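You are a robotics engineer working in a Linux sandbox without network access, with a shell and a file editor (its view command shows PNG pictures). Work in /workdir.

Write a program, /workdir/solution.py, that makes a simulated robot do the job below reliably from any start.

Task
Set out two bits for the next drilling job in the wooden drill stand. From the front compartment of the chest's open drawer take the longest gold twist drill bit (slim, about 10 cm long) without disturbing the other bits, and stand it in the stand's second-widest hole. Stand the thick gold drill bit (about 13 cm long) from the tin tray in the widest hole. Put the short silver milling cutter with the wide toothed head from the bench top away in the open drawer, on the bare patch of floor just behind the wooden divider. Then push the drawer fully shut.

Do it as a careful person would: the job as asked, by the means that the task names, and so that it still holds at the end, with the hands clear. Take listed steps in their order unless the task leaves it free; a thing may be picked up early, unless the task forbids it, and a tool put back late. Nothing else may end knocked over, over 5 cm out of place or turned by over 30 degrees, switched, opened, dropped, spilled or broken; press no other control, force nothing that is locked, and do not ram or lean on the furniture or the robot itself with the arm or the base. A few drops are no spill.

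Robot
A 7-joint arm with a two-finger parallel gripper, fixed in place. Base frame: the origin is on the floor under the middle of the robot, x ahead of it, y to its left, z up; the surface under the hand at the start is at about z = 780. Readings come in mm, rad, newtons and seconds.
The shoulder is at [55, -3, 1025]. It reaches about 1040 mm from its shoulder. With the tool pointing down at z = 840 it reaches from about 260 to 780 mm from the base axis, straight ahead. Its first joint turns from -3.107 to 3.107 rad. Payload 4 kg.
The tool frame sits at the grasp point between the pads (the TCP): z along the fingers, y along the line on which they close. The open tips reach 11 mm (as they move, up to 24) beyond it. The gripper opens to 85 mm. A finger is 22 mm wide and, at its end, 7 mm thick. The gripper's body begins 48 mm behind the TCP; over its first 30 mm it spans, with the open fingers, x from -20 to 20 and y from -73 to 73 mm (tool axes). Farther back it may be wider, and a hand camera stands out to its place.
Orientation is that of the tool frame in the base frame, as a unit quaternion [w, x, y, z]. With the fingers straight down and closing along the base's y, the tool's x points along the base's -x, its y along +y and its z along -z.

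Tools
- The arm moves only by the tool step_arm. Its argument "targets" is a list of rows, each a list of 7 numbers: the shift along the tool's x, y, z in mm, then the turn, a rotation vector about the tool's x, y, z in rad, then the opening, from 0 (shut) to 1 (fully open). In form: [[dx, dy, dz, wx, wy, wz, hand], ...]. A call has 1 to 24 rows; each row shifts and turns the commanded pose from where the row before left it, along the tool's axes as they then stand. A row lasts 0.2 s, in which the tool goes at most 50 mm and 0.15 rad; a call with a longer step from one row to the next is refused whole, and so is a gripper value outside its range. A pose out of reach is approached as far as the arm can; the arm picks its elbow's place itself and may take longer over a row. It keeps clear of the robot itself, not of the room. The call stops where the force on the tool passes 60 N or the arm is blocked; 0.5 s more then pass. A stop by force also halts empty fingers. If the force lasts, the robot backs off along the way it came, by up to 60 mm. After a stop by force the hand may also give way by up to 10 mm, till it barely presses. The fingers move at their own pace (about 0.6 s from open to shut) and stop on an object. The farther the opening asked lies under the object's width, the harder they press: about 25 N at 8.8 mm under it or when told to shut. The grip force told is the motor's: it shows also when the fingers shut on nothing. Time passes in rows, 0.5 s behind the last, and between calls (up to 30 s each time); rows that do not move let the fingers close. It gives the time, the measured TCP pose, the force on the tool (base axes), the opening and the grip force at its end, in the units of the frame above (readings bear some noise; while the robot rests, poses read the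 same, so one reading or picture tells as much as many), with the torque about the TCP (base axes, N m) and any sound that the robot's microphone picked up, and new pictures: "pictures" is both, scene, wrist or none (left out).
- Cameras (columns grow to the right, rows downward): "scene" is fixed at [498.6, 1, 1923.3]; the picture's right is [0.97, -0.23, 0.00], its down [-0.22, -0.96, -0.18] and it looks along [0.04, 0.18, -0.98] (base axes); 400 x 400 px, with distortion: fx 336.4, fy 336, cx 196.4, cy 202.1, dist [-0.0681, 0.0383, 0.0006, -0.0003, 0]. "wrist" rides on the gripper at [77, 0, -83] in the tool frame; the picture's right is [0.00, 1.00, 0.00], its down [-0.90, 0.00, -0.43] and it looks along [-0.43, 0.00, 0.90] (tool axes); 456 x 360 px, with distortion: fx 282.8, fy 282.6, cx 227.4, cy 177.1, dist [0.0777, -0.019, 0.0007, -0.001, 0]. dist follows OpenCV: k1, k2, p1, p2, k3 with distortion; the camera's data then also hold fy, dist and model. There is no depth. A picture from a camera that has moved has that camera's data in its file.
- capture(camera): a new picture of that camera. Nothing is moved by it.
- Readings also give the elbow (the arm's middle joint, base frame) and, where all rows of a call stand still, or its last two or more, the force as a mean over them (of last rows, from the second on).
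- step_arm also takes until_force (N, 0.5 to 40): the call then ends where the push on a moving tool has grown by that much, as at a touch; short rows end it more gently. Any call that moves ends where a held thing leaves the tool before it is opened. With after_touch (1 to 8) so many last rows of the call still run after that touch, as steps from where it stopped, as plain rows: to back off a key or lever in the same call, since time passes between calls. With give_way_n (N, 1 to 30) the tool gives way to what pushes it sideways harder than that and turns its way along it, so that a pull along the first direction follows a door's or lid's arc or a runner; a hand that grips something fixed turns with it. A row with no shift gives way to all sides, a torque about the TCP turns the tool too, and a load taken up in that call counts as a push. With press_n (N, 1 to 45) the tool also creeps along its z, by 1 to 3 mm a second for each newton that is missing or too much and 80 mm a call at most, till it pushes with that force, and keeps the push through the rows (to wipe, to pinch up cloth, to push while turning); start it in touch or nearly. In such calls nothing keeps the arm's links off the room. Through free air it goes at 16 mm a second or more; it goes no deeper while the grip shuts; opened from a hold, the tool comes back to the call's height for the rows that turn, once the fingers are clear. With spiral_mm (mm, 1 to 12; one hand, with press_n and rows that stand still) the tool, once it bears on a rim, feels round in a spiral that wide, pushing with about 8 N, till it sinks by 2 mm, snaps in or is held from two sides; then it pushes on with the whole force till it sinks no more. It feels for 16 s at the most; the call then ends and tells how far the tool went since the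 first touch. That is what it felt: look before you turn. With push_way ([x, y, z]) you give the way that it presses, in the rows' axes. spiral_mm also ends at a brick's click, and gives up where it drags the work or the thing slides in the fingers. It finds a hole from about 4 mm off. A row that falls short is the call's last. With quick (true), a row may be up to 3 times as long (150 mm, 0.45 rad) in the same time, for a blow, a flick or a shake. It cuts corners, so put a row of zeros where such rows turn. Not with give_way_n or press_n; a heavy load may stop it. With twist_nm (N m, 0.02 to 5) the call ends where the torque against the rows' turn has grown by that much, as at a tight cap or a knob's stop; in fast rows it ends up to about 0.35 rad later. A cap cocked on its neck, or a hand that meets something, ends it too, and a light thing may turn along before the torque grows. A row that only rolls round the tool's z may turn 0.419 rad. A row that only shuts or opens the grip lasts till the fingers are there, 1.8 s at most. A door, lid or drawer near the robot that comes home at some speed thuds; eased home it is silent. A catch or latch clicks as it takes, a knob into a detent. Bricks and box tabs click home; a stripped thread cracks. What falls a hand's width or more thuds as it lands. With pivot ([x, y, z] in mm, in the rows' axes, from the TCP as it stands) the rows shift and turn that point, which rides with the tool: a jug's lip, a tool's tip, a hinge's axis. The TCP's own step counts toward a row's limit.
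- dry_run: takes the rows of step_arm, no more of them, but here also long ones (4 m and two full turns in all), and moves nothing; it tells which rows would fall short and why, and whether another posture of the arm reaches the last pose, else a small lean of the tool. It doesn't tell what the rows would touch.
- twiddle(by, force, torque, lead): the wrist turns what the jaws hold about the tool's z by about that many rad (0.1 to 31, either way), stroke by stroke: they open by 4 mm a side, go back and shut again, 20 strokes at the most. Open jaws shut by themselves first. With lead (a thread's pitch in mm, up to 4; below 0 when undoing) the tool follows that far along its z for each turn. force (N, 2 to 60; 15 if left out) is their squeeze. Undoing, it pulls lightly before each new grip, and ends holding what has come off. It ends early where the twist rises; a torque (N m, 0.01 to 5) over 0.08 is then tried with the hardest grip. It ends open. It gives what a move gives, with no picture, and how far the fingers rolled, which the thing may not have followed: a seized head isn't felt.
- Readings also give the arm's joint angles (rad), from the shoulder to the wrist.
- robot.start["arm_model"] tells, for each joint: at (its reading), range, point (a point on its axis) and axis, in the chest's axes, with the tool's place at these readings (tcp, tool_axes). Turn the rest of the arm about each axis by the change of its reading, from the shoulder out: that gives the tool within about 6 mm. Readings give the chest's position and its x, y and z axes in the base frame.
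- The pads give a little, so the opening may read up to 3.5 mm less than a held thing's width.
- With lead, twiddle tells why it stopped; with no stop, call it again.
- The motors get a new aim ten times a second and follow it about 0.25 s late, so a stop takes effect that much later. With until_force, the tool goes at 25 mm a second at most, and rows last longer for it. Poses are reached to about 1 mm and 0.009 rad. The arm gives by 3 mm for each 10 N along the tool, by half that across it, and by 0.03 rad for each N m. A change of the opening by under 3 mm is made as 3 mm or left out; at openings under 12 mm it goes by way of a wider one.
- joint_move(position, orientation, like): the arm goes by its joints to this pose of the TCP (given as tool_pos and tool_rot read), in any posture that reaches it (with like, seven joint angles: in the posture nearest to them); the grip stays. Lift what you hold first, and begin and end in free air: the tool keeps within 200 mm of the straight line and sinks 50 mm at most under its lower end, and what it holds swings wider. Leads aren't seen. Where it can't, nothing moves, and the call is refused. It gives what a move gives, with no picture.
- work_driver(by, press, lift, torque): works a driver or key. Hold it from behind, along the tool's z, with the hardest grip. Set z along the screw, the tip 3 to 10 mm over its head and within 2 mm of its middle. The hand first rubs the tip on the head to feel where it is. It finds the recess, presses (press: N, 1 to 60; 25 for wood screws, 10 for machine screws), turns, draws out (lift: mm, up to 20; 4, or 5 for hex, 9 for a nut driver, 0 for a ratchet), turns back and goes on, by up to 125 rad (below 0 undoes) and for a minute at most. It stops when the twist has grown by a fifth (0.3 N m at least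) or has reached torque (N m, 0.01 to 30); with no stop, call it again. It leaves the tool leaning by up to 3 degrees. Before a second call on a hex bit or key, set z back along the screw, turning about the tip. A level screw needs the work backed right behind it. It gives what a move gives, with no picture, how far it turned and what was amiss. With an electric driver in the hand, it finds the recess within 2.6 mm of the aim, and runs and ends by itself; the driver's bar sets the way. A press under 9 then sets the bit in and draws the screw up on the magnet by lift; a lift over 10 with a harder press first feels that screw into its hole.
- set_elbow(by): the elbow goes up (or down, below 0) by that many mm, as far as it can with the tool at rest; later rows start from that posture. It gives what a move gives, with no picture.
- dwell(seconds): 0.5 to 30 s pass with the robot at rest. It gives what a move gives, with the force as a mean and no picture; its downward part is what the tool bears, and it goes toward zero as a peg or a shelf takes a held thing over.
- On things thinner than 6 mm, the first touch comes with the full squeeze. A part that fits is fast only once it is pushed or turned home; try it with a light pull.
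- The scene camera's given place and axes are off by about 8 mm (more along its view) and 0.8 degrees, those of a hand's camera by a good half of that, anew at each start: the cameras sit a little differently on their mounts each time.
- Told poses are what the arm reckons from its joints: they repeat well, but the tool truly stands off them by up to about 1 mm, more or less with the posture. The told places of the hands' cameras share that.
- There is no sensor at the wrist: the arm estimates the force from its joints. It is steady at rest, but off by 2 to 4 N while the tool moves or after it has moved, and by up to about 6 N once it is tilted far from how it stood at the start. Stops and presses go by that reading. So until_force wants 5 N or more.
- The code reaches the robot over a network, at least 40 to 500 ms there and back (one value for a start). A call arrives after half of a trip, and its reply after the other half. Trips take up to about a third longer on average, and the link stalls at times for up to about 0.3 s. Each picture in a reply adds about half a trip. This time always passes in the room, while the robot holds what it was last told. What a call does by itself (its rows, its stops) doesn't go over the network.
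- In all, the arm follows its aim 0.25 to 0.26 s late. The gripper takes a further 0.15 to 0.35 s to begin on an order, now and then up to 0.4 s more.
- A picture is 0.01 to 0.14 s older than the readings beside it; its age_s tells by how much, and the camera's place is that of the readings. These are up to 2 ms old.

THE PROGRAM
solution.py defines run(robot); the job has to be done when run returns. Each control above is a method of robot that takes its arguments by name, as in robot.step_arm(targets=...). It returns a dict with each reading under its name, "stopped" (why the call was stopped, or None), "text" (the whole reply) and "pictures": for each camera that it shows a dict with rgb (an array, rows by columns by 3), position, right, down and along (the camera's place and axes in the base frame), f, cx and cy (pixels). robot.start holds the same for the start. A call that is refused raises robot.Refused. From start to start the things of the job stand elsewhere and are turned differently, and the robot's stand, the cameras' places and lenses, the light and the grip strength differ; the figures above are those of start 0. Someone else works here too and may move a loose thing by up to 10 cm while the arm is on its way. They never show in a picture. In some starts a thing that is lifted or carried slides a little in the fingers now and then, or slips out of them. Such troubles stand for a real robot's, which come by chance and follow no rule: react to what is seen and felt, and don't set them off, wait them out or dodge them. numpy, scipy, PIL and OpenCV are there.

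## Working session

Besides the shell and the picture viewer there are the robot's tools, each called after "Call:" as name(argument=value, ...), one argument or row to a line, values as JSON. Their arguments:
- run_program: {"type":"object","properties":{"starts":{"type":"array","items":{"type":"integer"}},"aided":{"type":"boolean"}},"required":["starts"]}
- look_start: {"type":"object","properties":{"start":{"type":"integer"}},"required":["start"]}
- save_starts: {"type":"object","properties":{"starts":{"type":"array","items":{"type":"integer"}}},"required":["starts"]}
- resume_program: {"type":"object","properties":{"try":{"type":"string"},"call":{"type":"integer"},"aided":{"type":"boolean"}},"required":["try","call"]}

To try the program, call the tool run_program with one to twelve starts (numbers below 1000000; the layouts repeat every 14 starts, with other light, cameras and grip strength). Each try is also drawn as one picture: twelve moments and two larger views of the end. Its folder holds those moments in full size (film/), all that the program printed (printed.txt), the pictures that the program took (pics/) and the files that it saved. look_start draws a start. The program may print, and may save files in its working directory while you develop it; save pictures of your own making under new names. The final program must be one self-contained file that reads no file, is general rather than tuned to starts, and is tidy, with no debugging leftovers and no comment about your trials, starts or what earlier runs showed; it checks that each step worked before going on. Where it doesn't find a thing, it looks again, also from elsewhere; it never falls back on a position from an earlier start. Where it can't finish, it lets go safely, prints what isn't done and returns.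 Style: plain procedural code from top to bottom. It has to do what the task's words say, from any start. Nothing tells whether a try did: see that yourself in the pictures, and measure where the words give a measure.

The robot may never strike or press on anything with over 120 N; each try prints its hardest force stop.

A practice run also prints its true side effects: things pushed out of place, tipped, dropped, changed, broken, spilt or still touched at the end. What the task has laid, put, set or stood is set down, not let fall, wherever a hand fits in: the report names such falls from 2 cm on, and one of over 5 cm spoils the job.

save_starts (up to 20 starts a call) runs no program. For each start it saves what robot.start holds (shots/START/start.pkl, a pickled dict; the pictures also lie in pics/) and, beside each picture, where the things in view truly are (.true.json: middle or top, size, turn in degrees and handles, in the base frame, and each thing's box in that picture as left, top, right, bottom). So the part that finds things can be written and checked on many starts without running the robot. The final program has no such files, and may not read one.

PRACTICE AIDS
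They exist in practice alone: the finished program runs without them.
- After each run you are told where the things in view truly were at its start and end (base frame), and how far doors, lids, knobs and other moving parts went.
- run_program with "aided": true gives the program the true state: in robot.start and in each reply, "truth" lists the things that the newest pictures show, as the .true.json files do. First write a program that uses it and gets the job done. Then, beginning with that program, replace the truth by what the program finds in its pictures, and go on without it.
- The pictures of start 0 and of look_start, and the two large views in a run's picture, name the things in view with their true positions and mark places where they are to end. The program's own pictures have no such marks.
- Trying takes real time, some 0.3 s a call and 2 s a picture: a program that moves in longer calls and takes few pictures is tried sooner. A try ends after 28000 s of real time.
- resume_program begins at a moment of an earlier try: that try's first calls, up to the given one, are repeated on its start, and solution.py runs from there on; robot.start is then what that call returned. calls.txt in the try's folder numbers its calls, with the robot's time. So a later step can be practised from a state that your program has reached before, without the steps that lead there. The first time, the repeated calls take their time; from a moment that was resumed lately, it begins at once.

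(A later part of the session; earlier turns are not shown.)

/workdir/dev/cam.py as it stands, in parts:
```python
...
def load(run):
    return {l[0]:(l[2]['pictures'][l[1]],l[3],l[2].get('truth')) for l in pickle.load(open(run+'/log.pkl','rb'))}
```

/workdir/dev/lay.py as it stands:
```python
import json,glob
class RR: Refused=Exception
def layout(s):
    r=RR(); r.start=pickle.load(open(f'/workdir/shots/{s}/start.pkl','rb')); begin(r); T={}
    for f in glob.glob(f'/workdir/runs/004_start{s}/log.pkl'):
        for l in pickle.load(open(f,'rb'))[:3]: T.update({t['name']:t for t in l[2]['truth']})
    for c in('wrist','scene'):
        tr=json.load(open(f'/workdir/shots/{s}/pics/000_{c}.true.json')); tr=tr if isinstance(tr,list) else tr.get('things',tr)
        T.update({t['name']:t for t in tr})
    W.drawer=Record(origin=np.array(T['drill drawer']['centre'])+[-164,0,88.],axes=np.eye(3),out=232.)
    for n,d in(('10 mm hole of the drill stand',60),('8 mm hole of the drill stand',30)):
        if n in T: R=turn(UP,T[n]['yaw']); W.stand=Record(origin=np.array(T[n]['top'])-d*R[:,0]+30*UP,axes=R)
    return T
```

Call:
run_program(
  starts=[0,7,3,5,11,12],
  aided=true,
)

```text
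start 0: the program ran to its end; ended at 324 s after 152 calls; force stops 0; side effects: t slot mill is still touched; t slot mill was dropped, not set down; gold drill was dropped, not set down; dull drill was dropped, not set down; picture: runs/040_start0/film.png
truly, at the start (base frame, mm): 6.8 mm twist drill bit middle [556.0, 261.0, 1015.0], turned -42.0 degrees; 8 mm hole of the drill stand top [402.0, 415.0, 790.0], turned -77.0 degrees; used 10 mm twist drill bit middle [584.0, -112.0, 789.0], turned -84.0 degrees; 10 mm hole of the drill stand top [408.0, 385.0, 790.0], turned -77.0 degrees; T-slot mill middle [337.0, 145.0, 788.0], turned -55.0 degrees; drill drawer back compartment top [672.0, 172.0, 1005.0], turned -90.0 degrees; drill drawer middle [639.0, 200.0, 1051.0], slid to 232.0 (shut 0.0, open 285.0); thread tap middle [556.0, 96.0, 1010.0], turned -4.0 degrees; spotting drill middle [548.0, 126.0, 1009.0], turned 4.0 degrees; end mill middle [562.0, 115.0, 1007.0], turned 8.0 degrees; spotting drill middle [567.0, 137.0, 1009.0], turned -1.0 degrees; stub drill bit middle [560.0, 162.0, 1013.0], turned 7.0 degrees; thread tap middle [593.0, 105.0, 1007.0], turned 9.0 degrees; transfer punch middle [571.0, 151.0, 1006.0], turned -171.0 degrees; thread tap middle [592.0, 115.0, 1007.0], turned 9.0 degrees; centre drill middle [599.0, 100.0, 1007.0], turned 5.0 degrees
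truly, at the end (base frame, mm): 6.8 mm twist drill bit middle [411.0, 421.0, 823.0], turned 10.0 degrees; 8 mm hole of the drill stand top [403.0, 413.0, 790.0], turned -77.0 degrees; used 10 mm twist drill bit middle [410.0, 383.0, 856.0], turned -51.0 degrees; 10 mm hole of the drill stand top [410.0, 383.0, 790.0], turned -77.0 degrees; T-slot mill middle [17.0, 155.0, 748.0], turned -63.0 degrees; drill drawer back compartment top [672.0, 172.0, 1005.0], turned -90.0 degrees; drill drawer middle [639.0, 200.0, 1051.0], slid to 232.0 (shut 0.0, open 285.0); 4.5 mm twist drill bit middle [568.0, 316.0, 1007.0], turned 1.0 degrees; 3.5 mm twist drill bit middle [566.0, 311.0, 1007.0], turned 1.0 degrees; 5 mm twist drill bit middle [567.0, 307.0, 1007.0], turned 1.0 degrees; 5.5 mm twist drill bit middle [569.0, 300.0, 1008.0], turned 4.0 degrees; 3.5 mm twist drill bit middle [566.0, 295.0, 1007.0], turned 4.0 degrees; 9 mm twist drill bit middle [573.0, 289.0, 1015.0], turned -22.0 degrees; 4 mm twist drill bit middle [572.0, 290.0, 1007.0], turned 7.0 degrees; 5.5 mm twist drill bit middle [568.0, 284.0, 1008.0], turned 9.0 degrees; 5.5 mm twist drill bit middle [570.0, 278.0, 1008.0], turned 9.0 degrees
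truly, parts that move: drill drawer slides from 0 (shut) to 285 (open) mm: 232 at the start, 232 to 232 on the way, 232 at the end; left eye shield turns from 0 (shut) to 95 (open) degrees: -0 at the start, -0 to -0 on the way, -0 at the end; left tool rest slides from 0 (shut) to 14 (open) mm: 0 at the start, 0 to 0 on the way, 0 at the end; left tool rest knob turns from 0 (shut) to 90 (open) degrees: 0 at the start, 0 to 0 on the way, 0 at the end; parts scale tare button slides from 0 (shut) to 2 (open) mm: -0 at the start, -0 to -0 on the way, -0 at the end; caliper slider slides from 0 (shut) to 140 (open) mm: 0 at the start, 0 to 0 on the way, 0 at the end
.0]]
A try failed because the slim gold bit slipped out.
DROP thick gold bit [583.4, -106.6, 954.7] [[585.0, -112.0, 789.0]]
A try failed because the thick gold bit slipped out.
DROP milling cutter [437.4, 149.7, 1252.1] [[17.0, 155.0, 748.0]]
A try failed because the milling cutter slipped out.
Stopped because the milling cutter is not to be found. Not done: put the cutter away, shut the drawer.

start 7: the program ran to its end; ended at 214 s after 101 calls; force stops 0; side effects: none; picture: runs/040_start7/film.png
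truly, at the start (base frame, mm): 8 mm hole of the drill stand top [368.0, 350.0, 790.0], turned -90.0 degrees; used 10 mm twist drill bit middle [584.0, -162.0, 789.0], turned -84.0 degrees; 10 mm hole of the drill stand top [368.0, 320.0, 790.0], turned -90.0 degrees; T-slot mill middle [309.0, 73.0, 788.0], turned 85.0 degrees; drill drawer back compartment top [672.0, 122.0, 1005.0], turned -90.0 degrees; drill drawer middle [639.0, 150.0, 1051.0], slid to 232.0 (shut 0.0, open 285.0); stub drill bit middle [560.0, 112.0, 1013.0], turned 7.0 degrees; spotting drill middle [567.0, 87.0, 1009.0], turned -1.0 degrees; thread tap middle [592.0, 65.0, 1007.0], turned 9.0 degrees; centre drill middle [586.0, 96.0, 1008.0], turned 2.0 degrees; countersink middle [598.0, 37.0, 1008.0], turned -1.0 degrees; centre drill middle [599.0, 50.0, 1007.0], turned 5.0 degrees; corner rounding mill middle [568.0, 159.0, 1012.0], turned 11.0 degrees; countersink middle [600.0, 75.0, 1007.0], turned 7.0 degrees; wooden cap middle [618.0, 62.0, 1017.0], turned 34.0 degrees; end mill middle [580.0, 175.0, 1010.0], turned 10.0 degrees
truly, at the end (base frame, mm): 6.8 mm twist drill bit middle [459.0, 323.0, 783.0], turned -16.0 degrees; 8 mm hole of the drill stand top [368.0, 350.0, 790.0], turned -90.0 degrees; used 10 mm twist drill bit middle [584.0, -162.0, 789.0], turned -84.0 degrees; 10 mm hole of the drill stand top [368.0, 320.0, 790.0], turned -90.0 degrees; T-slot mill middle [309.0, 73.0, 788.0], turned 85.0 degrees; drill drawer back compartment top [672.0, 122.0, 1005.0], turned -90.0 degrees; drill drawer middle [639.0, 150.0, 1051.0], slid to 232.0 (shut 0.0, open 285.0); end mill middle [580.0, 175.0, 1010.0], turned 10.0 degrees; corner rounding mill middle [568.0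, 159.0, 1012.0], turned 11.0 degrees; 4 mm twist drill bit middle [557.0, 136.0, 1010.0], turned 22.0 degrees; 3 mm twist drill bit middle [586.0, 148.0, 1006.0], turned 13.0 degrees; reamer middle [586.0, 145.0, 1006.0], turned 13.0 degrees
truly, parts that move: drill drawer slides from 0 (shut) to 285 (open) mm: 232 at the start, 232 to 232 on the way, 232 at the end; caliper slider slides from 0 (shut) to 140 (open) mm: 0 at the start, 0 to 0 on the way, 0 at the end; parts scale tare button slides from 0 (shut) to 2 (open) mm: -0 at the start, -0 to -0 on the way, -0 at the end
 to be gripped.
A grip failed because the arm has no room there.
A grip failed because the arm has no room there.
A grip failed because the fingers missed the slim gold bit.
A try failed because the slim gold bit is not to be gripped.
Stopped because the slim gold bit is not to be found where it can be taken. Not done: stand the slim bit, stand the thick bit, put the cutter away, shut the drawer.

start 3: the program ran to its end; ended at 331 s after 161 calls; force stops 0; side effects: none; picture: runs/040_start3/film.png
truly, at the start (base frame, mm): 6.8 mm twist drill bit middle [556.0, 311.0, 1015.0], turned -42.0 degrees; 8 mm hole of the drill stand top [380.0, 470.0, 790.0], turned -90.0 degrees; used 10 mm twist drill bit middle [584.0, -62.0, 789.0], turned -84.0 degrees; 10 mm hole of the drill stand top [380.0, 440.0, 790.0], turned -90.0 degrees; T-slot mill middle [395.0, 179.0, 788.0], turned 60.0 degrees; drill drawer back compartment top [672.0, 222.0, 1005.0], turned -90.0 degrees; drill drawer middle [639.0, 250.0, 1051.0], slid to 232.0 (shut 0.0, open 285.0); 9 mm twist drill bit middle [573.0, 339.0, 1015.0], turned -22.0 degrees; 3.5 mm twist drill bit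 middle [566.0, 315.0, 1007.0], turned 10.0 degrees; 5.5 mm twist drill bit middle [568.0, 334.0, 1008.0], turned 9.0 degrees; 3.5 mm twist drill bit middle [566.0, 361.0, 1007.0], turned 1.0 degrees; 5 mm twist drill bit middle [567.0, 357.0, 1007.0], turned 1.0 degrees; 3.5 mm twist drill bit middle [566.0, 300.0, 1007.0], turned 11.0 degrees; 5.5 mm twist drill bit middle [570.0, 328.0, 1008.0], turned 9.0 degrees; 5.5 mm twist drill bit middle [569.0, 350.0, 1008.0], turned 4.0 degrees; 4.5 mm twist drill bit middle [568.0, 366.0, 1007.0], turned 1.0 degrees
truly, at the end (base frame, mm): 8 mm hole of the drill stand top [380.0, 473.0, 790.0], turned -90.0 degrees; used 10 mm twist drill bit middle [445.0, 173.0, 785.0], turned 27.0 degrees; 10 mm hole of the drill stand top [380.0, 443.0, 790.0], turned -90.0 degrees; T-slot mill middle [394.0, 179.0, 788.0], turned 59.0 degrees; drill drawer back compartment top [672.0, 222.0, 1005.0], turned -90.0 degrees; drill drawer middle [639.0, 250.0, 1051.0], slid to 232.0 (shut 0.0, open 285.0); 4.5 mm twist drill bit middle [568.0, 366.0, 1007.0], turned 1.0 degrees; 3.5 mm twist drill bit middle [566.0, 361.0, 1007.0], turned 1.0 degrees; 5 mm twist drill bit middle [567.0, 357.0, 1007.0], turned 1.0 degrees; 5.5 mm twist drill bit middle [569.0, 350.0, 1008.0], turned 4.0 degrees; 9 mm twist drill bit middle [573.0, 339.0, 1015.0], turned -22.0 degrees; 4 mm twist drill bit middle [572.0, 340.0, 1007.0], turned 7.0 degrees; 5.5 mm twist drill bit middle [568.0, 334.0, 1008.0], turned 9.0 degrees; 5.5 mm twist drill bit middle [570.0, 328.0, 1008.0], turned 9.0 degrees; 3.5 mm twist drill bit middle [570.0, 319.0, 1007.0], turned 9.0 degrees; 3.5 mm twist drill bit middle [566.0, 315.0, 1007.0], turned 10.0 degrees
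truly, parts that move: drill drawer slides from 0 (shut) to 285 (open) mm: 232 at the start, 232 to 232 on the way, 232 at the end; caliper slider slides from 0 (shut) to 140 (open) mm: 0 at the start, 0 to 0 on the way, 0 at the end; left eye shield turns from 0 (shut) to 95 (open) degrees: -0 at the start, -0 to -0 on the way, -0 at the end; left tool rest slides from 0 (shut) to 14 (open) mm: 0 at the start, 0 to 0 on the way, 0 at the end; left tool rest knob turns from 0 (shut) to 90 (open) degrees: 0 at the start, 0 to 0 on the way, 0 at the end; parts scale tare button slides from 0 (shut) to 2 (open) mm: -0 at the start, -0 to -0 on the way, -0 at the end
 arm has no room there.
A grip failed because the arm has no room there.
A grip failed because the arm has no room there.
A try failed because the thick gold bit is not to be gripped.
A try failed because the thick gold bit is not where it seemed to be.
Stopped because the thick gold bit is not to be found where it can be taken. Not done: stand the thick bit, put the cutter away, shut the drawer.

start 5: the program ran to its end; ended at 489 s after 214 calls; force stops 0; side effects: t slot mill was dropped, not set down; picture: runs/040_start5/film.png
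truly, at the start (base frame, mm): 6.8 mm twist drill bit middle [556.0, 311.0, 1015.0], turned -42.0 degrees; used 10 mm twist drill bit middle [584.0, -62.0, 789.0], turned -84.0 degrees; 10 mm hole of the drill stand top [338.0, 521.0, 790.0], turned 167.0 degrees; T-slot mill middle [355.0, 193.0, 788.0], turned -115.0 degrees; drill drawer middle [639.0, 250.0, 1051.0], slid to 232.0 (shut 0.0, open 285.0); corner rounding mill middle [568.0, 259.0, 1012.0], turned 11.0 degrees; wooden tube middle [618.0, 228.0, 1016.0], turned 34.0 degrees; 3 mm twist drill bit middle [555.0, 283.0, 1006.0], turned 11.0 degrees; end mill middle [580.0, 275.0, 1010.0], turned 10.0 degrees; used 6.5 mm twist drill bit middle [522.0, -50.0, 787.0], turned -88.0 degrees; left eye shield middle [754.0, -123.0, 995.0], turned to -0.0 degrees (shut 0.0, open 95.0); 4 mm twist drill bit middle [536.0, -40.0, 786.0], turned -87.0 degrees; used 8 mm twist drill bit middle [553.0, -56.0, 788.0], turned -86.0 degrees; 3.5 mm twist drill bit middle [566.0, 300.0, 1007.0], turned 11.0 degrees
truly, at the end (base frame, mm): 6.8 mm twist drill bit middle [370.0, 516.0, 837.0], turned -21.0 degrees; 8 mm hole of the drill stand top [368.0, 517.0, 790.0], turned 166.0 degrees; used 10 mm twist drill bit middle [339.0, 524.0, 856.0], turned 166.0 degrees; 10 mm hole of the drill stand top [339.0, 524.0, 790.0], turned 166.0 degrees; T-slot mill middle [336.0, 150.0, 789.0], turned 67.0 degrees; drill drawer middle [639.0, 250.0, 1051.0], slid to 232.0 (shut 0.0, open 285.0); 4.5 mm twist drill bit middle [568.0, 366.0, 1007.0], turned 1.0 degrees; 5 mm twist drill bit middle [567.0, 357.0, 1007.0], turned 2.0 degrees; 5.5 mm twist drill bit middle [569.0, 351.0, 1008.0], turned 4.0 degrees; 9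 mm twist drill bit middle [573.0, 339.0, 1015.0], turned -21.0 degrees; 5.5 mm twist drill bit middle [568.0, 334.0, 1008.0], turned 9.0 degrees; 5.5 mm twist drill bit middle [570.0, 329.0, 1008.0], turned 9.0 degrees; 3.5 mm twist drill bit middle [570.0, 320.0, 1007.0], turned 10.0 degrees; 3.5 mm twist drill bit middle [566.0, 316.0, 1007.0], turned 10.0 degrees; 4 mm twist drill bit middle [585.0, 327.0, 1007.0], turned 9.0 degrees; 3 mm twist drill bit middle [555.0, 282.0, 1006.0], turned 11.0 degrees
truly, parts that move: drill drawer slides from 0 (shut) to 285 (open) mm: 232 at the start, 232 to 232 on the way, 232 at the end; left eye shield turns from 0 (shut) to 95 (open) degrees: -0 at the start, -0 to -0 on the way, -0 at the end; parts scale tare button slides from 0 (shut) to 2 (open) mm: -0 at the start, -0 to -0 on the way, -0 at the end; caliper slider slides from 0 (shut) to 140 (open) mm: 0 at the start, 0 to 0 on the way, 0 at the end; left tool rest slides from 0 (shut) to 14 (open) mm: 0 at the start, 0 to 0 on the way, 0 at the end; left tool rest knob turns from 0 (shut) to 90 (open) degrees: 0 at the start, 0 to 0 on the way, 0 at the end; grinding wheels turns from 0 (shut) to 360 (open) degrees: 0 at the start, 0 to 0 on the way, 0 at the end
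it slipped out.
DROP milling cutter [355.8, 194.3, 936.4] [[336.0, 150.0, 789.0]]
A try failed because the milling cutter slipped out.
A try failed because the milling cutter is not where it seemed to be.
A try failed because the milling cutter is not where it seemed to be.
Stopped because the milling cutter is not to be found where it can be taken. Not done: put the cutter away, shut the drawer.

start 11: the program ran to its end; ended at 427 s after 204 calls; force stops 0; side effects: none; picture: runs/040_start11/film.png
truly, at the start (base frame, mm): 6.8 mm twist drill bit middle [606.0, 211.0, 1015.0], turned -42.0 degrees; 8 mm hole of the drill stand top [430.0, 370.0, 790.0], turned -90.0 degrees; used 10 mm twist drill bit middle [634.0, -162.0, 789.0], turned -84.0 degrees; 10 mm hole of the drill stand top [430.0, 340.0, 790.0], turned -90.0 degrees; T-slot mill middle [480.0, 85.0, 788.0], turned -121.0 degrees; drill drawer back compartment top [722.0, 122.0, 1005.0], turned -90.0 degrees; drill drawer middle [689.0, 150.0, 1051.0], slid to 232.0 (shut 0.0, open 285.0); steel dowel pin middle [593.0, 35.0, 1008.0], turned -3.0 degrees; centre finder middle [597.0, 41.0, 1007.0], turned -7.0 degrees; thread tap middle [606.0, 46.0, 1010.0], turned -4.0 degrees; spotting drill middle [598.0, 76.0, 1009.0], turned 4.0 degrees; end mill middle [612.0, 65.0, 1007.0], turned 8.0 degrees; countersink middle [648.0, 38.0, 1008.0], turned -1.0 degrees; spotting drill middle [617.0, 87.0, 1009.0], turned -1.0 degrees; thread tap middle [643.0, 55.0, 1007.0], turned 9.0 degrees; centre drill middle [649.0, 50.0, 1007.0], turned 5.0 degrees
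truly, at the end (base frame, mm): 8 mm hole of the drill stand top [432.0, 372.0, 790.0], turned -89.0 degrees; used 10 mm twist drill bit middle [433.0, 342.0, 856.0], turned -85.0 degrees; 10 mm hole of the drill stand top [433.0, 342.0, 790.0], turned -89.0 degrees; drill drawer middle [921.0, 150.0, 1051.0], slid to 0.0 (shut 0.0, open 285.0); hand tool drawer middle [921.0, 150.0, 1198.0], slid to 0.0 (shut 0.0, open 285.0); ear defenders middle [950.0, 150.0, 1346.0], turned -75.0 degrees; odds and ends drawer middle [919.0, 150.0, 874.0], slid to 0.0 (shut 0.0, open 285.0); centre punch middle [650.0, 20.0, 785.0], turned -22.0 degrees; left eye shield middle [804.0, -223.0, 995.0], turned to -0.0 degrees (shut 0.0, open 95.0); digital caliper middle [669.0, 445.0, 784.0], turned -90.0 degrees
truly, parts that move: drill drawer slides from 0 (shut) to 285 (open) mm: 232 at the start, -0 to 232 on the way, 0 at the end; parts scale tare button slides from 0 (shut) to 2 (open) mm: -0 at the start, -0 to -0 on the way, -0 at the end; caliper slider slides from 0 (shut) to 140 (open) mm: 0 at the start, 0 to 0 on the way, 0 at the end; left eye shield turns from 0 (shut) to 95 (open) degrees: -0 at the start, -0 to -0 on the way, -0 at the end; left tool rest slides from 0 (shut) to 14 (open) mm: 0 at the start, 0 to 0 on the way, 0 at the end; left tool rest knob turns from 0 (shut) to 90 (open) degrees: 0 at the start, 0 to 0 on the way, 0 at the end; hand tool drawer slides from 0 (shut) to 285 (open) mm: 0 at the start, 0 to 0 on the way, 0 at the end; odds and ends drawer slides from 0 (shut) to 285 (open) mm: 0 at the start, 0 to 0 on the way, 0 at the end
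DROP slim gold bit [414.9, 375.0, 970.4] [[414.0, 208.0, 783.0]]
A try failed because the slim gold bit slipped out.
DROP thick gold bit [633.4, -154.9, 937.3] [[634.0, -163.0, 789.0]]
A try failed because the thick gold bit slipped out.
DROP milling cutter [478.0, 81.9, 830.7] [[513.0, 78.0, 789.0]]
A try failed because the milling cutter slipped out.
Done.

start 12: the program ran to its end; ended at 356 s after 151 calls; force stops 0; side effects: gold drill was dropped, not set down; picture: runs/040_start12/film.png
truly, at the start (base frame, mm): 6.8 mm twist drill bit middle [606.0, 211.0, 1015.0], turned -42.0 degrees; 8 mm hole of the drill stand top [451.0, 445.0, 790.0], turned 80.0 degrees; used 10 mm twist drill bit middle [634.0, -162.0, 789.0], turned -84.0 degrees; 10 mm hole of the drill stand top [456.0, 475.0, 790.0], turned 80.0 degrees; T-slot mill middle [478.0, 109.0, 788.0], turned 158.0 degrees; drill drawer back compartment top [722.0, 122.0, 1005.0], turned -90.0 degrees; drill drawer middle [689.0, 150.0, 1051.0], slid to 232.0 (shut 0.0, open 285.0); steel dowel pin middle [593.0, 34.0, 1008.0], turned -3.0 degrees; centre finder middle [597.0, 41.0, 1007.0], turned -7.0 degrees; thread tap middle [606.0, 46.0, 1010.0], turned -4.0 degrees; spotting drill middle [598.0, 76.0, 1009.0], turned 4.0 degrees; end mill middle [612.0, 65.0, 1007.0], turned 8.0 degrees; thread tap middle [646.0, 33.0, 1007.0], turned -1.0 degrees; countersink middle [648.0, 37.0, 1008.0], turned -1.0 degrees; thread tap middle [644.0, 42.0, 1007.0], turned -2.0 degrees; spotting drill middle [617.0, 87.0, 1009.0], turned -1.0 degrees
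truly, at the end (base frame, mm): 8 mm hole of the drill stand top [451.0, 445.0, 790.0], turned 80.0 degrees; used 10 mm twist drill bit middle [634.0, -162.0, 789.0], turned -84.0 degrees; 10 mm hole of the drill stand top [456.0, 475.0, 790.0], turned 80.0 degrees; T-slot mill middle [478.0, 109.0, 788.0], turned 158.0 degrees; drill drawer back compartment top [722.0, 122.0, 1005.0], turned -90.0 degrees; drill drawer middle [689.0, 150.0, 1051.0], slid to 232.0 (shut 0.0, open 285.0); 4.5 mm twist drill bit middle [618.0, 266.0, 1007.0], turned 1.0 degrees; 3.5 mm twist drill bit middle [616.0, 261.0, 1007.0], turned 1.0 degrees; 5 mm twist drill bit middle [617.0, 257.0, 1007.0], turned 1.0 degrees; 5.5 mm twist drill bit middle [619.0, 250.0, 1008.0], turned 4.0 degrees; 3.5 mm twist drill bit middle [616.0, 245.0, 1007.0], turned 4.0 degrees; 9 mm twist drill bit middle [623.0, 239.0, 1015.0], turned -22.0 degrees; 4 mm twist drill bit middle [622.0, 240.0, 1007.0], turned 7.0 degrees; 5.5 mm twist drill bit middle [618.0, 234.0, 1008.0], turned 9.0 degrees; 5.5 mm twist drill bit middle [620.0, 228.0, 1008.0], turned 9.0 degrees; 3.5 mm twist drill bit middle [620.0, 219.0, 1007.0], turned 9.0 degrees
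truly, parts that move: drill drawer slides from 0 (shut) to 285 (open) mm: 232 at the start, 232 to 232 on the way, 232 at the end; parts scale tare button slides from 0 (shut) to 2 (open) mm: -0 at the start, -0 to -0 on the way, -0 at the end; caliper slider slides from 0 (shut) to 140 (open) mm: 0 at the start, 0 to 0 on the way, 0 at the end; left eye shield turns from 0 (shut) to 95 (open) degrees: -0 at the start, -0 to -0 on the way, -0 at the end; left tool rest slides from 0 (shut) to 14 (open) mm: 0 at the start, 0 to 0 on the way, 0 at the end; left tool rest knob turns from 0 (shut) to 90 (open) degrees: 0 at the start, 0 to 0 on the way, 0 at the end
try failed because the slim gold bit slipped out.
A grip failed because something lies in the way of the fingers.
A try failed because the slim gold bit slipped out.
A try failed because the slim gold bit is not where it seemed to be.
Stopped because the slim gold bit is not to be found where it can be taken. Not done: stand the slim bit, stand the thick bit, put the cutter away, shut the drawer.
```

```bash
cd /workdir; for s in 0 7 3 5 12; do echo "== $s"; sed -n '/DROP/,$p' runs/040_start$s/debug.txt | sed 's/np.float64//g; s/array//g' | grep -v "recognise\|   gold\|shank\| fit \| hole \| hold \| over \| butt \|entered" | cut -c1-135 | head -42; done
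```

```text
== 0
DROP slim gold bit [350.5, 469.5, 984.0] [[410.0, 423.0, 823.0]]
   70 STOP dropped [351.5  469.79 983.93]
A try failed because the slim gold bit slipped out.
   74 stand 0.66 [397.9  443.27 820.  ] -77.3 0.97
   74 stands 20 1.0
   77 plan {'slide': 0, 'about': 0, 'lean': -10, 'side': 0, 'shift': ([0., 0., 0.]), 'unlean': 12, 'cost': (0.36)} 20 [-0.18  0.59  0. 
   97 last look 0.69 [-5.4   0.    0.03] -0.0
   97 true [584.0, -112.0, 789.0] -84.0 in found frame [-0.59 -0.99  1.53] -0.05
  100 touched [-0.38  0.27  0.33]
  103 grip [ 0.02 -0.23  1.13] 10.0
DROP thick gold bit [583.4, -106.6, 954.7] [[585.0, -112.0, 789.0]]
  108 STOP dropped [ 584.47 -106.23  954.63]
A try failed because the thick gold bit slipped out.
  121 stand 0.67 [397.42 443.24 820.  ] -77.2 0.96
  121 stands 20 0.0
  132 plan {'slide': 0, 'about': 0, 'lean': -10, 'side': 0, 'shift': ([0., 0., 0.]), 'unlean': 12, 'cost': (0.36)} 20 [-0.18  0.59  0. 
  149 last look 0.68 [-4.8  -0.    0.04] -0.0
  149 true [585.0, -112.0, 789.0] -84.0 in found frame [-0.7  -0.6   1.09] 0.04
  151 touched [-0.12 -0.17 -0.07]
  154 grip [-0.42 -0.07  0.83] 10.0
  169 stand 0.64 [397.18 443.08 820.  ] -77.4 0.98
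  169 standing 10 -15.0 8 [ 1.48  0.66  0.    2.25 -1.35 -1.33  0.23]
  202 depth 0.0 30.22 [ 1.7 -3.4  0.3]
  208 stands 20 1.0
  219 plan {'slide': 0, 'about': 0, 'lean': 0, 'side': 0, 'shift': ([0., 0., 0.]), 'unlean': 0, 'cost': (0.0)} 20 [ 0.48  0.11  0.    2
  227 last look 0.67 [-3.63  0.35  0.  ] 4.0
  227 true [337.0, 145.0, 788.0] -55.0 in found frame [-0.91 -0.19  0.  ] 2.0
  230 touched [ 0.51  0.1  -4.07]
  232 grip [ 0.31  0.3  -3.67] 11.6
  235 lay {'slide': 0, 'about': 0, 'lean': (-0.0), 'side': -21, 'shift': ([-70. ,   0.1,   0. ]), 'unlean': 0, 'cost': (3.8510284162766
DROP milling cutter [437.4, 149.7, 1252.1] [[17.0, 155.0, 748.0]]
  245 STOP dropped [ 438.42  149.89 1252.03]
A try failed because the milling cutter slipped out.
  249 covered 0
Stopped because the milling cutter is not to be found. Not done: put the cutter away, shut the drawer.
== 7
DROP slim gold bit [344.2, 365.8, 983.5] [[460.0, 327.0, 783.0]]
   75 STOP dropped [343.75 366.83 983.58]
A try failed because the slim gold bit slipped out.
   80 stand 0.7 [365.03 380.47 820.  ] -89.9 1.0
   80 stands 20 0.0
A grip failed because the arm has no room there.
A grip failed because the arm has no room there.
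A grip failed because the arm has no room there.
A try failed because the slim gold bit is not to be gripped.
A grip failed because the arm has no room there.
A grip failed because the arm has no room there.
  102 plan {'slide': 22, 'about': 0, 'lean': -10, 'side': -20, 'shift': ([0., 0., 0.]), 'unlean': 12, 'cost': (40.36)} 16 [ 0.83  0.77 
  116 last look 0.62 [6.6  0.6  0.04] 0.0
  116 true [460.0, 327.0, 783.0] -17.0 in found frame [ 2.39 -1.92 -0.8 ] -0.36
  118 touched [-0.05  0.87  6.18]
  121 grip [0.95 0.47 7.38] 0.0
A grip failed because the fingers missed the slim gold bit.
A try failed because the slim gold bit is not to be gripped.
Stopped because the slim gold bit is not to be found where it can be taken. Not done: stand the slim bit, stand the thick bit, put the 
== 3
DROP slim gold bit [366.2, 477.8, 914.1] [[318.0, 497.0, 783.0]]
   75 STOP dropped [365.76 479.02 914.12]
A try failed because the slim gold bit slipped out.
   82 stand 0.64 [377.48 501.75 820.  ] -89.9 0.98
   82 stands 20 0.0
   88 plan {'slide': 0, 'about': 0, 'lean': -10, 'side': 0, 'shift': ([0., 0., 0.]), 'unlean': 0, 'cost': (0.0)} 7 [1.19 0.76 0.   0.99
  107 last look 0.74 [-3.6   0.   -0.01] 0.0
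  107 true [318.0, 497.0, 783.0] 118.0 in found frame [-0.25 -0.43 -0.02] -0.5
  110 touched [ 0.04 -0.18  2.1 ]
  112 grip [ 0.24 -0.08  3.3 ] 6.8
  122 stand 0.64 [377.7  502.18 820.  ] -90.0 1.0
  122 standing -5 15.0 10 [ 1.58  0.87  0.    1.67  1.39  1.48 -2.53]
  148 depth 0.0 29.79 [ 1.8 -0.8  1. ]
  154 stands 20 1.0
  156 plan {'slide': 0, 'about': 0, 'lean': -10, 'side': 0, 'shift': ([0., 0., 0.]), 'unlean': 12, 'cost': (0.36)} 20 [-0.08  0.56  0. 
  180 last look 0.72 [-4.8  -0.   -0.01] 0.0
  180 true [584.0, -62.0, 789.0] -84.0 in found frame [3.05 0.12 0.45] -0.01
  183 touched [ 0.5  -0.36 -0.04]
  185 grip [ 0.6  -0.36  0.06] 9.9
DROP thick gold bit [418.1, 87.9, 1153.6] [[445.0, 173.0, 785.0]]
  198 STOP dropped [ 417.87   89.25 1153.6 ]
A try failed because the thick gold bit slipped out.
  205 stand 0.65 [377.89 504.7  820.  ] -89.8 0.96
  205 stands 20 0.0
A grip failed because the arm has no room there.
A grip failed because the arm has no room there.
A grip failed because the arm has no room there.
A try failed because the thick gold bit is not to be gripped.
A grip failed because the arm has no room there.
A grip failed because the arm has no room there.
A grip failed because the arm has no room there.
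A try failed because the thick gold bit is not to be gripped.
  245 plan {'slide': 0, 'about': 0, 'lean': -10, 'side': -20, 'shift': ([0., 0., 0.]), 'unlean': 12, 'cost': (40.36)} 17 [ 0.06 -0.01  
A try failed because the thick gold bit is not where it seemed to be.
Stopped because the thick gold bit is not to be found where it can be taken. Not done: stand the thick bit, put the cutter away, shut t
== 5
DROP slim gold bit [561.3, 288.2, 1122.9] [[549.0, 315.0, 1013.0]]
   68 STOP dropped [ 562.19  287.38 1122.96]
A try failed because the slim gold bit slipped out.
   78 stand 0.58 [396.6  507.21 820.  ] 167.0 0.98
   78 stands 20 0.0
   88 plan {'slide': 0, 'about': 0, 'lean': -10, 'side': 10, 'shift': ([0., 0., 0.]), 'unlean': 20, 'cost': (5.6)} 4 [ 0.56  0.53  0.  
  106 last look 0.86 [-4.79 -0.6  -0.37] -0.0
  106 true [549.0, 315.0, 1013.0] -13.0 in found frame [-0.51  0.25 -0.01] -0.08
  111 grip [-0.31 -0.11  1.21] 6.8
  123 stand 0.51 [396.82 507.84 820.  ] 167.1 0.99
  123 standing -15 15.0 4 [ 1.59  1.06  0.    1.25  1.3   1.7  -2.34]
  154 depth 0.0 29.73 [ 1.9 -2.6  0.2]
  160 stands 20 1.0
  163 plan {'slide': 0, 'about': 0, 'lean': -10, 'side': 0, 'shift': ([0., 0., 0.]), 'unlean': 12, 'cost': (0.36)} 20 [-0.09  0.57  0. 
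  188 last look 0.69 [-4.8  -0.    0.02] 0.0
  188 true [584.0, -62.0, 789.0] -84.0 in found frame [ 0.01 -1.36  0.98] -0.09
  192 touched [ 0.75 -0.01  0.77]
  195 grip [0.15 0.39 1.37] 10.0
DROP thick gold bit [584.0, -58.3, 834.1] [[584.0, -62.0, 789.0]]
  200 STOP dropped [585.   -58.97 834.23]
A try failed because the thick gold bit slipped out.
  216 stand 0.57 [396.93 509.71 820.  ] 165.6 0.94
  216 stands 20 0.0
  231 plan {'slide': 0, 'about': 0, 'lean': -10, 'side': 0, 'shift': ([0., 0., 0.]), 'unlean': 12, 'cost': (0.36)} 20 [-0.09  0.57  0. 
  251 last look 0.71 [-4.2   0.   -0.02] -0.0
  251 true [584.0, -62.0, 789.0] -84.0 in found frame [-0.75 -1.64  0.04] 0.21
  254 touched [-0.5  -0.52 -0.25]
  257 grip [-0.2  -0.72  0.45] 10.0
  278 stand 0.44 [398.33 516.04 820.  ] 171.4 0.42
  284 stand 0.25 [397.46 510.05 820.  ] 165.6 1.0
  292 stand 0.47 [397.09 510.28 820.  ] 165.7 0.92
  292 standing -15 -15.0 14 [ 1.63  1.03  0.    1.19  1.23  1.71 -2.28]
  320 depth 0.0 29.95 [ 1.6 -4.7  5.7]
  327 stands 20 1.0
  335 plan {'slide': 0, 'about': 0, 'lean': 0, 'side': 0, 'shift': ([0., 0., 0.]), 'unlean': 0, 'cost': (0.0)} 20 [ 0.57  0.19  0.    1
  346 last look 0.75 [-3.59  0.25  0.  ] -4.0
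  346 true [355.0, 193.0, 788.0] -115.0 in found frame [ 0.25 -0.85  0.  ] -4.0
  350 touched [ 0.38  0.47 -3.61]
  352 grip [ 0.68  0.67 -3.11] 11.6
DROP milling cutter [355.8, 194.3, 936.4] [[336.0, 150.0, 789.0]]
  359 STOP dropped [356.82 193.53 936.29]
A try failed because the milling cutter slipped out.
== 12
DROP slim gold bit [493.0, 330.0, 1195.6] [[578.0, 286.0, 783.0]]
   69 STOP dropped [ 492.92  331.13 1195.61]
A try failed because the slim gold bit slipped out.
   77 stand 0.72 [445.75 417.22 820.  ] 80.4 1.0
   77 stands 20 0.0
   84 plan {'slide': 0, 'about': 0, 'lean': -18, 'side': 15, 'shift': ([-80.  ,  -0.02,   0.  ]), 'unlean': 0, 'cost': (25.700190587112
  106 last look 0.7 [-4.2  0.  -0. ] 0.0
  106 true [578.0, 286.0, 783.0] 150.0 in found frame [0.13 1.03 0.68] -0.77
  110 touched [0.73 0.43 6.76]
A grip failed because something lies in the way of the fingers.
  116 plan {'slide': -22, 'about': 0, 'lean': -14, 'side': 10, 'shift': ([-80.  ,  -0.02,   0.  ]), 'unlean': 0, 'cost': (7.00019058711
  134 last look 0.72 [-4.8  -0.   -0.04] -0.0
  134 true [578.0, 286.0, 783.0] 150.0 in found frame [0.53 0.96 0.65] -0.28
  137 touched [0.64 0.42 5.66]
  140 grip [0.54 0.02 5.56] 6.3
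  155 STOP stopped in row 3: the held thing left the tool; the commanded pose is now the measured one [ 339.38  -47.97 1009.5 ]
  155 SOUND heard: thud
  155 aside 424.0 -130.71 113.45
  155 lay {'slide': -22, 'about': 0, 'lean': (-13.52576076136636), 'side': 0, 'shift': ([0., 0., 0.]), 'unlean': 0, 'cost': (0.0)} 20 [
  158 SOUND heard: thud
A try failed because the slim gold bit slipped out.
  166 stand 0.71 [445.82 417.24 820.  ] 80.4 1.0
  166 stands 20 0.0
  246 plan {'slide': 0, 'about': 0, 'lean': -10, 'side': 0, 'shift': ([0., 0., 0.]), 'unlean': 0, 'cost': (0.0)} 20 [-0.4   0.86  0.   
A try failed because the slim gold bit is not where it seemed to be.
Stopped because the slim gold bit is not to be found where it can be taken. Not done: stand the slim bit, stand the thick bit, put the 
```

```bash
cd /workdir; sed -n '/DROP milling/,$p' runs/040_start5/debug.txt | sed 's/np.float64//g; s/array//g' | cut -c1-140 | head -40; cat dev/show.py; python3 - <<'E'
import pickle
L=pickle.load(open('/workdir/runs/040_start5/log.pkl','rb')); print([l[0] for l in L][-24:])
E
```

```text
DROP milling cutter [355.8, 194.3, 936.4] [[336.0, 150.0, 789.0]]
  359 STOP dropped [356.82 193.53 936.29]
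A try failed because the milling cutter slipped out.
  372 covered 0
  377 recognise milling cutter 0.18 [337.89 145.9  788.  ]
  382 recognise milling cutter 0.23 [337.24 146.56 788.  ]
  385 plan {'slide': 0, 'about': 0, 'lean': 0, 'side': 0, 'shift': ([0., 0., 0.]), 'unlean': 0, 'cost': (0.0)} 20 [0.48 0.1  0.   2.01 0.   
  390 recognise milling cutter 0.18 [336.79 145.67 788.  ]
A try failed because the milling cutter is not where it seemed to be.
  394 recognise milling cutter 0.4 [337.86 147.64 788.  ]
  397 plan {'slide': 0, 'about': 0, 'lean': 0, 'side': 0, 'shift': ([0., 0., 0.]), 'unlean': 0, 'cost': (0.0)} 20 [0.48 0.11 0.   2.   0.   
  401 recognise milling cutter 0.15 [337.05 145.81 788.  ]
A try failed because the milling cutter is not where it seemed to be.
  406 recognise milling cutter 0.42 [339.54 149.21 788.  ]
  412 recognise milling cutter 0.58 [338.61 150.83 788.  ]
  416 recognise milling cutter 0.24 [337.65 146.49 788.  ]
  420 recognise milling cutter 0.28 [336.02 146.34 788.  ]
  427 recognise milling cutter 0.44 [337.49 153.8  788.  ]
  435 recognise milling cutter 0.02 [302.09 546.99 788.  ]
  443 recognise milling cutter 0.15 [ 500.23 -249.13  788.  ]
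  454 recognise milling cutter 0.02 [468.86 460.25 788.  ]
  460 recognise milling cutter 0.11 [339.29 535.59 788.  ]
  465 recognise milling cutter 0.08 [478.9  735.65 788.  ]
  472 recognise milling cutter 0.02 [590.79  -6.47 788.  ]
  479 recognise milling cutter 0.11 [ 501.36 -251.61  788.  ]
  488 recognise milling cutter 0.05 [336.06 480.64 788.  ]
Stopped because the milling cutter is not to be found where it can be taken. Not done: put the cutter away, shut the drawer.
import sys; sys.path.insert(0,'/workdir/dev')
from cam import *
# show.py run scale cols names...
L=load(sys.argv[1]); sc=float(sys.argv[2]); cols=int(sys.argv[3]); names=sys.argv[4:] or list(L)
ims=[]
for n in names:
    im=cv2.resize(L[n][0]['rgb'][...,::-1],None,fx=sc,fy=sc,interpolation=cv2.INTER_CUBIC if sc>1 else cv2.INTER_AREA).copy(); cv2.putText(im,n,(4,14),0,.5,(0,255,0),1); ims.append(im)
while len(ims)%cols: ims.append(ims[0]*0)
cv2.imwrite('/workdir/dev/tmp.png',np.vstack([np.hstack(ims[i:i+cols]) for i in range(0,len(ims),cols)]))
['36_hover', '37_stand_bit', '38_low_view', '39_come_over', '40_last_look', '41_drawer_view', '42_low_view', '43_low_view', '44_come_over', '45_low_view', '46_come_over', '47_low_view', '48_low_view', '49_low_view', '50_low_view', '51_low_view', '52_low_view', '53_low_view', '54_low_view', '55_low_view', '56_low_view', '57_bench_view', '58_bench_view', '59_bench_view']
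```

```bash
cd /workdir; python3 - <<'E'
import pickle,cv2,numpy as np
L={l[0]:l for l in pickle.load(open('/workdir/runs/040_start5/log.pkl','rb'))}
ims=[]
for n in ['39_come_over','44_come_over','46_come_over']:
    im=L[n][2]['pictures']['wrist']['rgb'][60:240,150:310,::-1]; ims.append(cv2.resize(im,None,fx=2.5,fy=2.5,interpolation=cv2.INTER_CUBIC))
cv2.imwrite('dev/tmp.png',np.hstack(ims))
E
cat dev/off.py; cat dev/o.sh; cat dev/t21.py | head -40
```

```text
def loadrun(run):
    """{name: view} with .truth"""
    V={}
    for l in pickle.load(open(f'/workdir/runs/{run}/log.pkl','rb')):
        if l[1]!='wrist': continue
        pic=l[2]['pictures']['wrist']; W.lens=pic; W.offset=np.zeros(3); note({**l[3],'pictures':{'wrist':pic}})
        v=view_of(pic); v.rgb=pic['rgb']; v.truth={t['name']:t for t in l[2].get('truth') or []}; v.name=l[0]; v.joints=W.joints; V[l[0]]=v; v.state=pickle.loads(l[4]) if len(l)>4 else None
    return V
def show(ims,cols=3,sc=1,name='tmp'):
    ims=[cv2.resize(np.ascontiguousarray(i if i.ndim==3 else np.dstack([i]*3)).clip(0,255).astype(np.uint8),None,fx=sc,fy=sc,interpolation=cv2.INTER_CUBIC) for i in ims]
    h=max(i.shape[0] for i in ims); w=max(i.shape[1] for i in ims); ims=[cv2.copyMakeBorder(i,0,h-i.shape[0],0,w-i.shape[1],0) for i in ims]
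    while len(ims)%cols: ims.append(ims[0]*0)
    cv2.imwrite(f'/workdir/dev/{name}.png',np.vstack([np.hstack(ims[i:i+cols]) for i in range(0,len(ims),cols)])[...,::-1])
def overlay(v,pts,sc=2,col=(255,0,255),im=None):
    if im is None: im=cv2.resize(v.rgb,None,fx=sc,fy=sc,interpolation=cv2.INTER_CUBIC)
    for p in project(v,np.array(pts,float).reshape(-1,3)): cv2.circle(im,tuple(np.round((p+.5)*sc-.5).astype(int).tolist()),1,col,-1)
    return im
def truecor(s):
    c=pickle.load(open('/workdir/dev/cor2.pkl','rb'))[s]; return np.r_[CAMERA_AXES@c[:3],c[3:6]]
W.mount=np.zeros(6); W.held=None; W.drawer=None

KINDS={k.name:k for k in (SLIM,THICK,CUTTER)}
def restore(v):
    for k,x in v.state.items():
        if isinstance(x,dict) and k!='standing':
            x=Record(**x)
            if hasattr(x,'kind'): x.kind=KINDS[x.kind]
        setattr(W,k,x)
    v.held=W.held; W.position,W.rot,W.opening,W.joints=v.origin,v.axes,v.opening,v.joints
    return v
def limit(poses,opening,held):
    tcp,tool=between(poses); walls,floors=obstacles(True); out=[]
    for nm,balls,boxes in (('hand',hand_balls(opening),walls+floors),('tip',tip_balls(opening,held),walls)):
        for b in boxes:
            r=min((ball_clearance(tcp[i][None]+tool[i]@bl[:3],bl[3],[b]),i,tuple(bl.round().tolist())) for i in range(len(tcp)) for bl in balls)
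            out.append((round(float(r[0]),1),nm,r[1],r[2],np.array(b[1]).tolist()))
    return sorted(out)[:3]
#!/bin/bash
# offline: o.sh script.py
cd /workdir/dev; cat p[0-8]_*.py dbg.py lay.py off.py $1 > /tmp/t_$$.py; cd ..; shift; python3 /tmp/t_$$.py "$@"
import sys
D=pickle.load(open('/tmp/cut.pkl','rb'))
def evaluate(feature,pattern,name):
    global top_view; S={}
    for label,run,n,step,h,col,us in D:
        k=(len(us)-1)//2; size=56; half=int(10/step); border=int(size/step)+1; a=k-half-border; b=k+half+border+1
        top_view=lambda *x:(col[a:b,a:b],us[a:b,a:b])
        r=search(None,lambda c:feature(c,step),pattern,np.zeros(3),10,step,h+np.arange(-9,10,3),size)
        S.setdefault(label,[]).append((r.score,run[4:].replace('start',''),n[:5]))
    print(name,*['%s %s'%(l,' '.join('%.2f'%x[0] for x in sorted(S[l],reverse=l=='false')[:4]))+' (med %.2f) |'%np.median([x[0] for x in S[l]]) for l in ('lo','co','la','false')])
    return S
def feat(wg,K,wc,sig=1.5):
    def f(c,step):
        g=brightness(c); return wg*g+K*np.abs(g-gaussian_filter(g,sig/ (step if sig>1.6 else 1)))-wc*warmth(c)
    return f
if sys.argv[1]=='a':
  for p in ((1,2,0),(1,2,2),(1,2,4),(.5,2,2),(.5,3,2),(.5,2,2,2.5),(.5,2,2,4),(0,2,2,2.5),(1,3,3,2.5)): evaluate(feat(*p),cutter_pattern,p)
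def pat(gw=.3,ears1=False,gmode=0,w=.7):
    def p(mean):
        shank = [mean(a, a + 15, -4, 4) - np.maximum(mean(a, a + 15, 7, 12), mean(a, a + 15, -12, -7)) for a in (-33, -18, -3)]
        ears = [mean(25, 33, *side) - (mean(14, 22, *side) + mean(36, 42, *side)) / 2 for side in ((4, 10), (-10, -4))]
        if ears1: ears=[(ears[0]+ears[1])/2]
        butt = mean(-33, -25, -4, 4) - mean(-44, -36, -5, 5)
        ground = [mean(a, a + 22, *side) for a in (-34, -11, 12) for side in ((13, 21), (-21, -13))]
        ground += [mean(-50, -40, -10, 10), mean(40, 50, -10, 10)]
        cues=[*shank,*ears,butt]
        g=np.ptp(ground,axis=0) if gmode==0 else 3*np.std(ground,axis=0) if gmode==1 else 3*np.abs(ground).mean(0) if gmode==2 else 3*np.abs(ground-np.median(ground,axis=0)).mean(0)
        return w*np.minimum.reduce(cues)+(1-w)*sum(cues)/len(cues)-gw*g
    return p
if sys.argv[1]=='b':
  for fp in ((1,2,1.5,2.5),(1,3,2,2.5)):
    for p in ((.3,0,0),(.6,0,0),(.6,1,0),(.6,0,1),(.3,0,2),(.6,0,2),(.8,0,3),(.8,0,3,.4),(.6,0,2,.4)): S=evaluate(feat(*fp),pat(*p),(fp,p))
  print(sorted(S['false'])[::-1][:6],sorted(S['co'])[:3])
if sys.argv[1]=='c':
    for w in (0,.5): S=evaluate(steeliness,lambda m:cutter_pattern(m,w),w)
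```

View /workdir/dev/tmp.png

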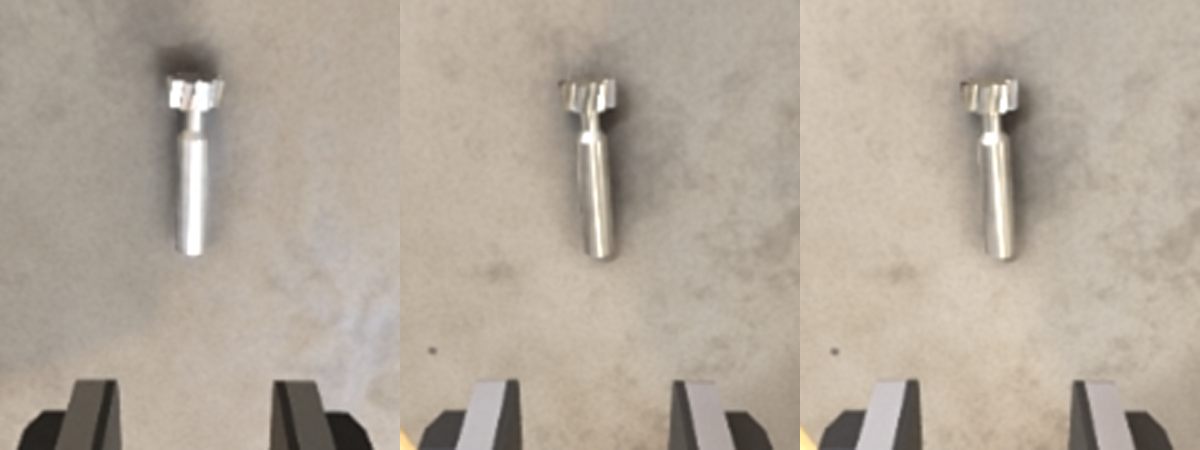

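```bash
cd /workdir; cat dev/t20.py; cat dev/lay.py | head -30; ls -la /tmp/cut.pkl; ls runs/*/log.pkl | wc -l; du -sh runs
```

```text
import sys,os
layout(0); DEBUG=lambda *a:None
kind=CUTTER; D=[]
for run in sorted(os.listdir('runs')):
    if not run.startswith(('024','027','029','030')): continue
    V=loadrun(run); restore(list(V.values())[-1]); T={}
    for v in V.values():
        for k,t in v.truth.items(): T.setdefault(k,t)
    c=np.array(T[NAMES[kind.name]]['centre']); f=Record(origin=c,axes=turn(UP,T[NAMES[kind.name]]['yaw']))
    for n,v in V.items():
        if not any(x in n for x in ('bench_view','low_view','come_over','last_look')): continue
        t=v.truth.get(NAMES[kind.name])
        if t and t['centre'][2]>900: continue
        step = 2.0 if v.origin[2] > BENCH + 400 else 1.25 if 'view' in n else 1.0 if 'come' in n else .6
        def keep(label,centre,h):
            g=np.arange(-int(112/step),int(112/step)+1)*step
            D.append((label,run,n,step,h,*top_view(v,Record(origin=centre,axes=BASE.axes),g,g,0.0)))
        if t and np.linalg.norm((v.origin-c)[:2])<(400 if 'view' in n else 130) and (in_sight(v,to_base(f,[(x,y,0) for x in(-38,38) for y in(-10,10)])).all() or 'last' in n): keep(n[3:5],c,heading_of(f.axes[:,0]))
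        if 'view' not in n or (n[3]=='b' and not run.startswith('027')): continue
        w=v
        for dy in (-8,0,8): w=painted_out(w,kind,Record(origin=to_base(f,(0,dy,0)),axes=f.axes))
        for _ in range(3):
            m=match(kind,w,np.array([v.origin[0] + 60, v.origin[1], BENCH + 8]),180*step,step)
            if m.score<0.03: break
            if np.linalg.norm(m.origin-c)>60 and in_sight(v,to_base(m,[(x,y,0) for x in(-36,36) for y in(-10,10)])).all(): keep('false',m.origin,heading_of(m.axes[:,0]))
            w=painted_out(w,kind,m)
pickle.dump(D,open('/tmp/cut.pkl','wb')); print(len(D),sum(d[0]=='false' for d in D))
import json,glob
class RR: Refused=Exception
def layout(s):
    r=RR(); r.start=pickle.load(open(f'/workdir/shots/{s}/start.pkl','rb')); begin(r); T={}
    for f in glob.glob(f'/workdir/runs/004_start{s}/log.pkl'):
        for l in pickle.load(open(f,'rb'))[:3]: T.update({t['name']:t for t in l[2]['truth']})
    for c in('wrist','scene'):
        tr=json.load(open(f'/workdir/shots/{s}/pics/000_{c}.true.json')); tr=tr if isinstance(tr,list) else tr.get('things',tr)
        T.update({t['name']:t for t in tr})
    W.drawer=Record(origin=np.array(T['drill drawer']['centre'])+[-164,0,88.],axes=np.eye(3),out=232.)
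    for n,d in(('10 mm hole of the drill stand',60),('8 mm hole of the drill stand',30)):
        if n in T: R=turn(UP,T[n]['yaw']); W.stand=Record(origin=np.array(T[n]['top'])-d*R[:,0]+30*UP,axes=R)
    return T
-rw-r--r-- 1 agent agent 144733381 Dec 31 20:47 /tmp/cut.pkl
103
2.6G	runs
```

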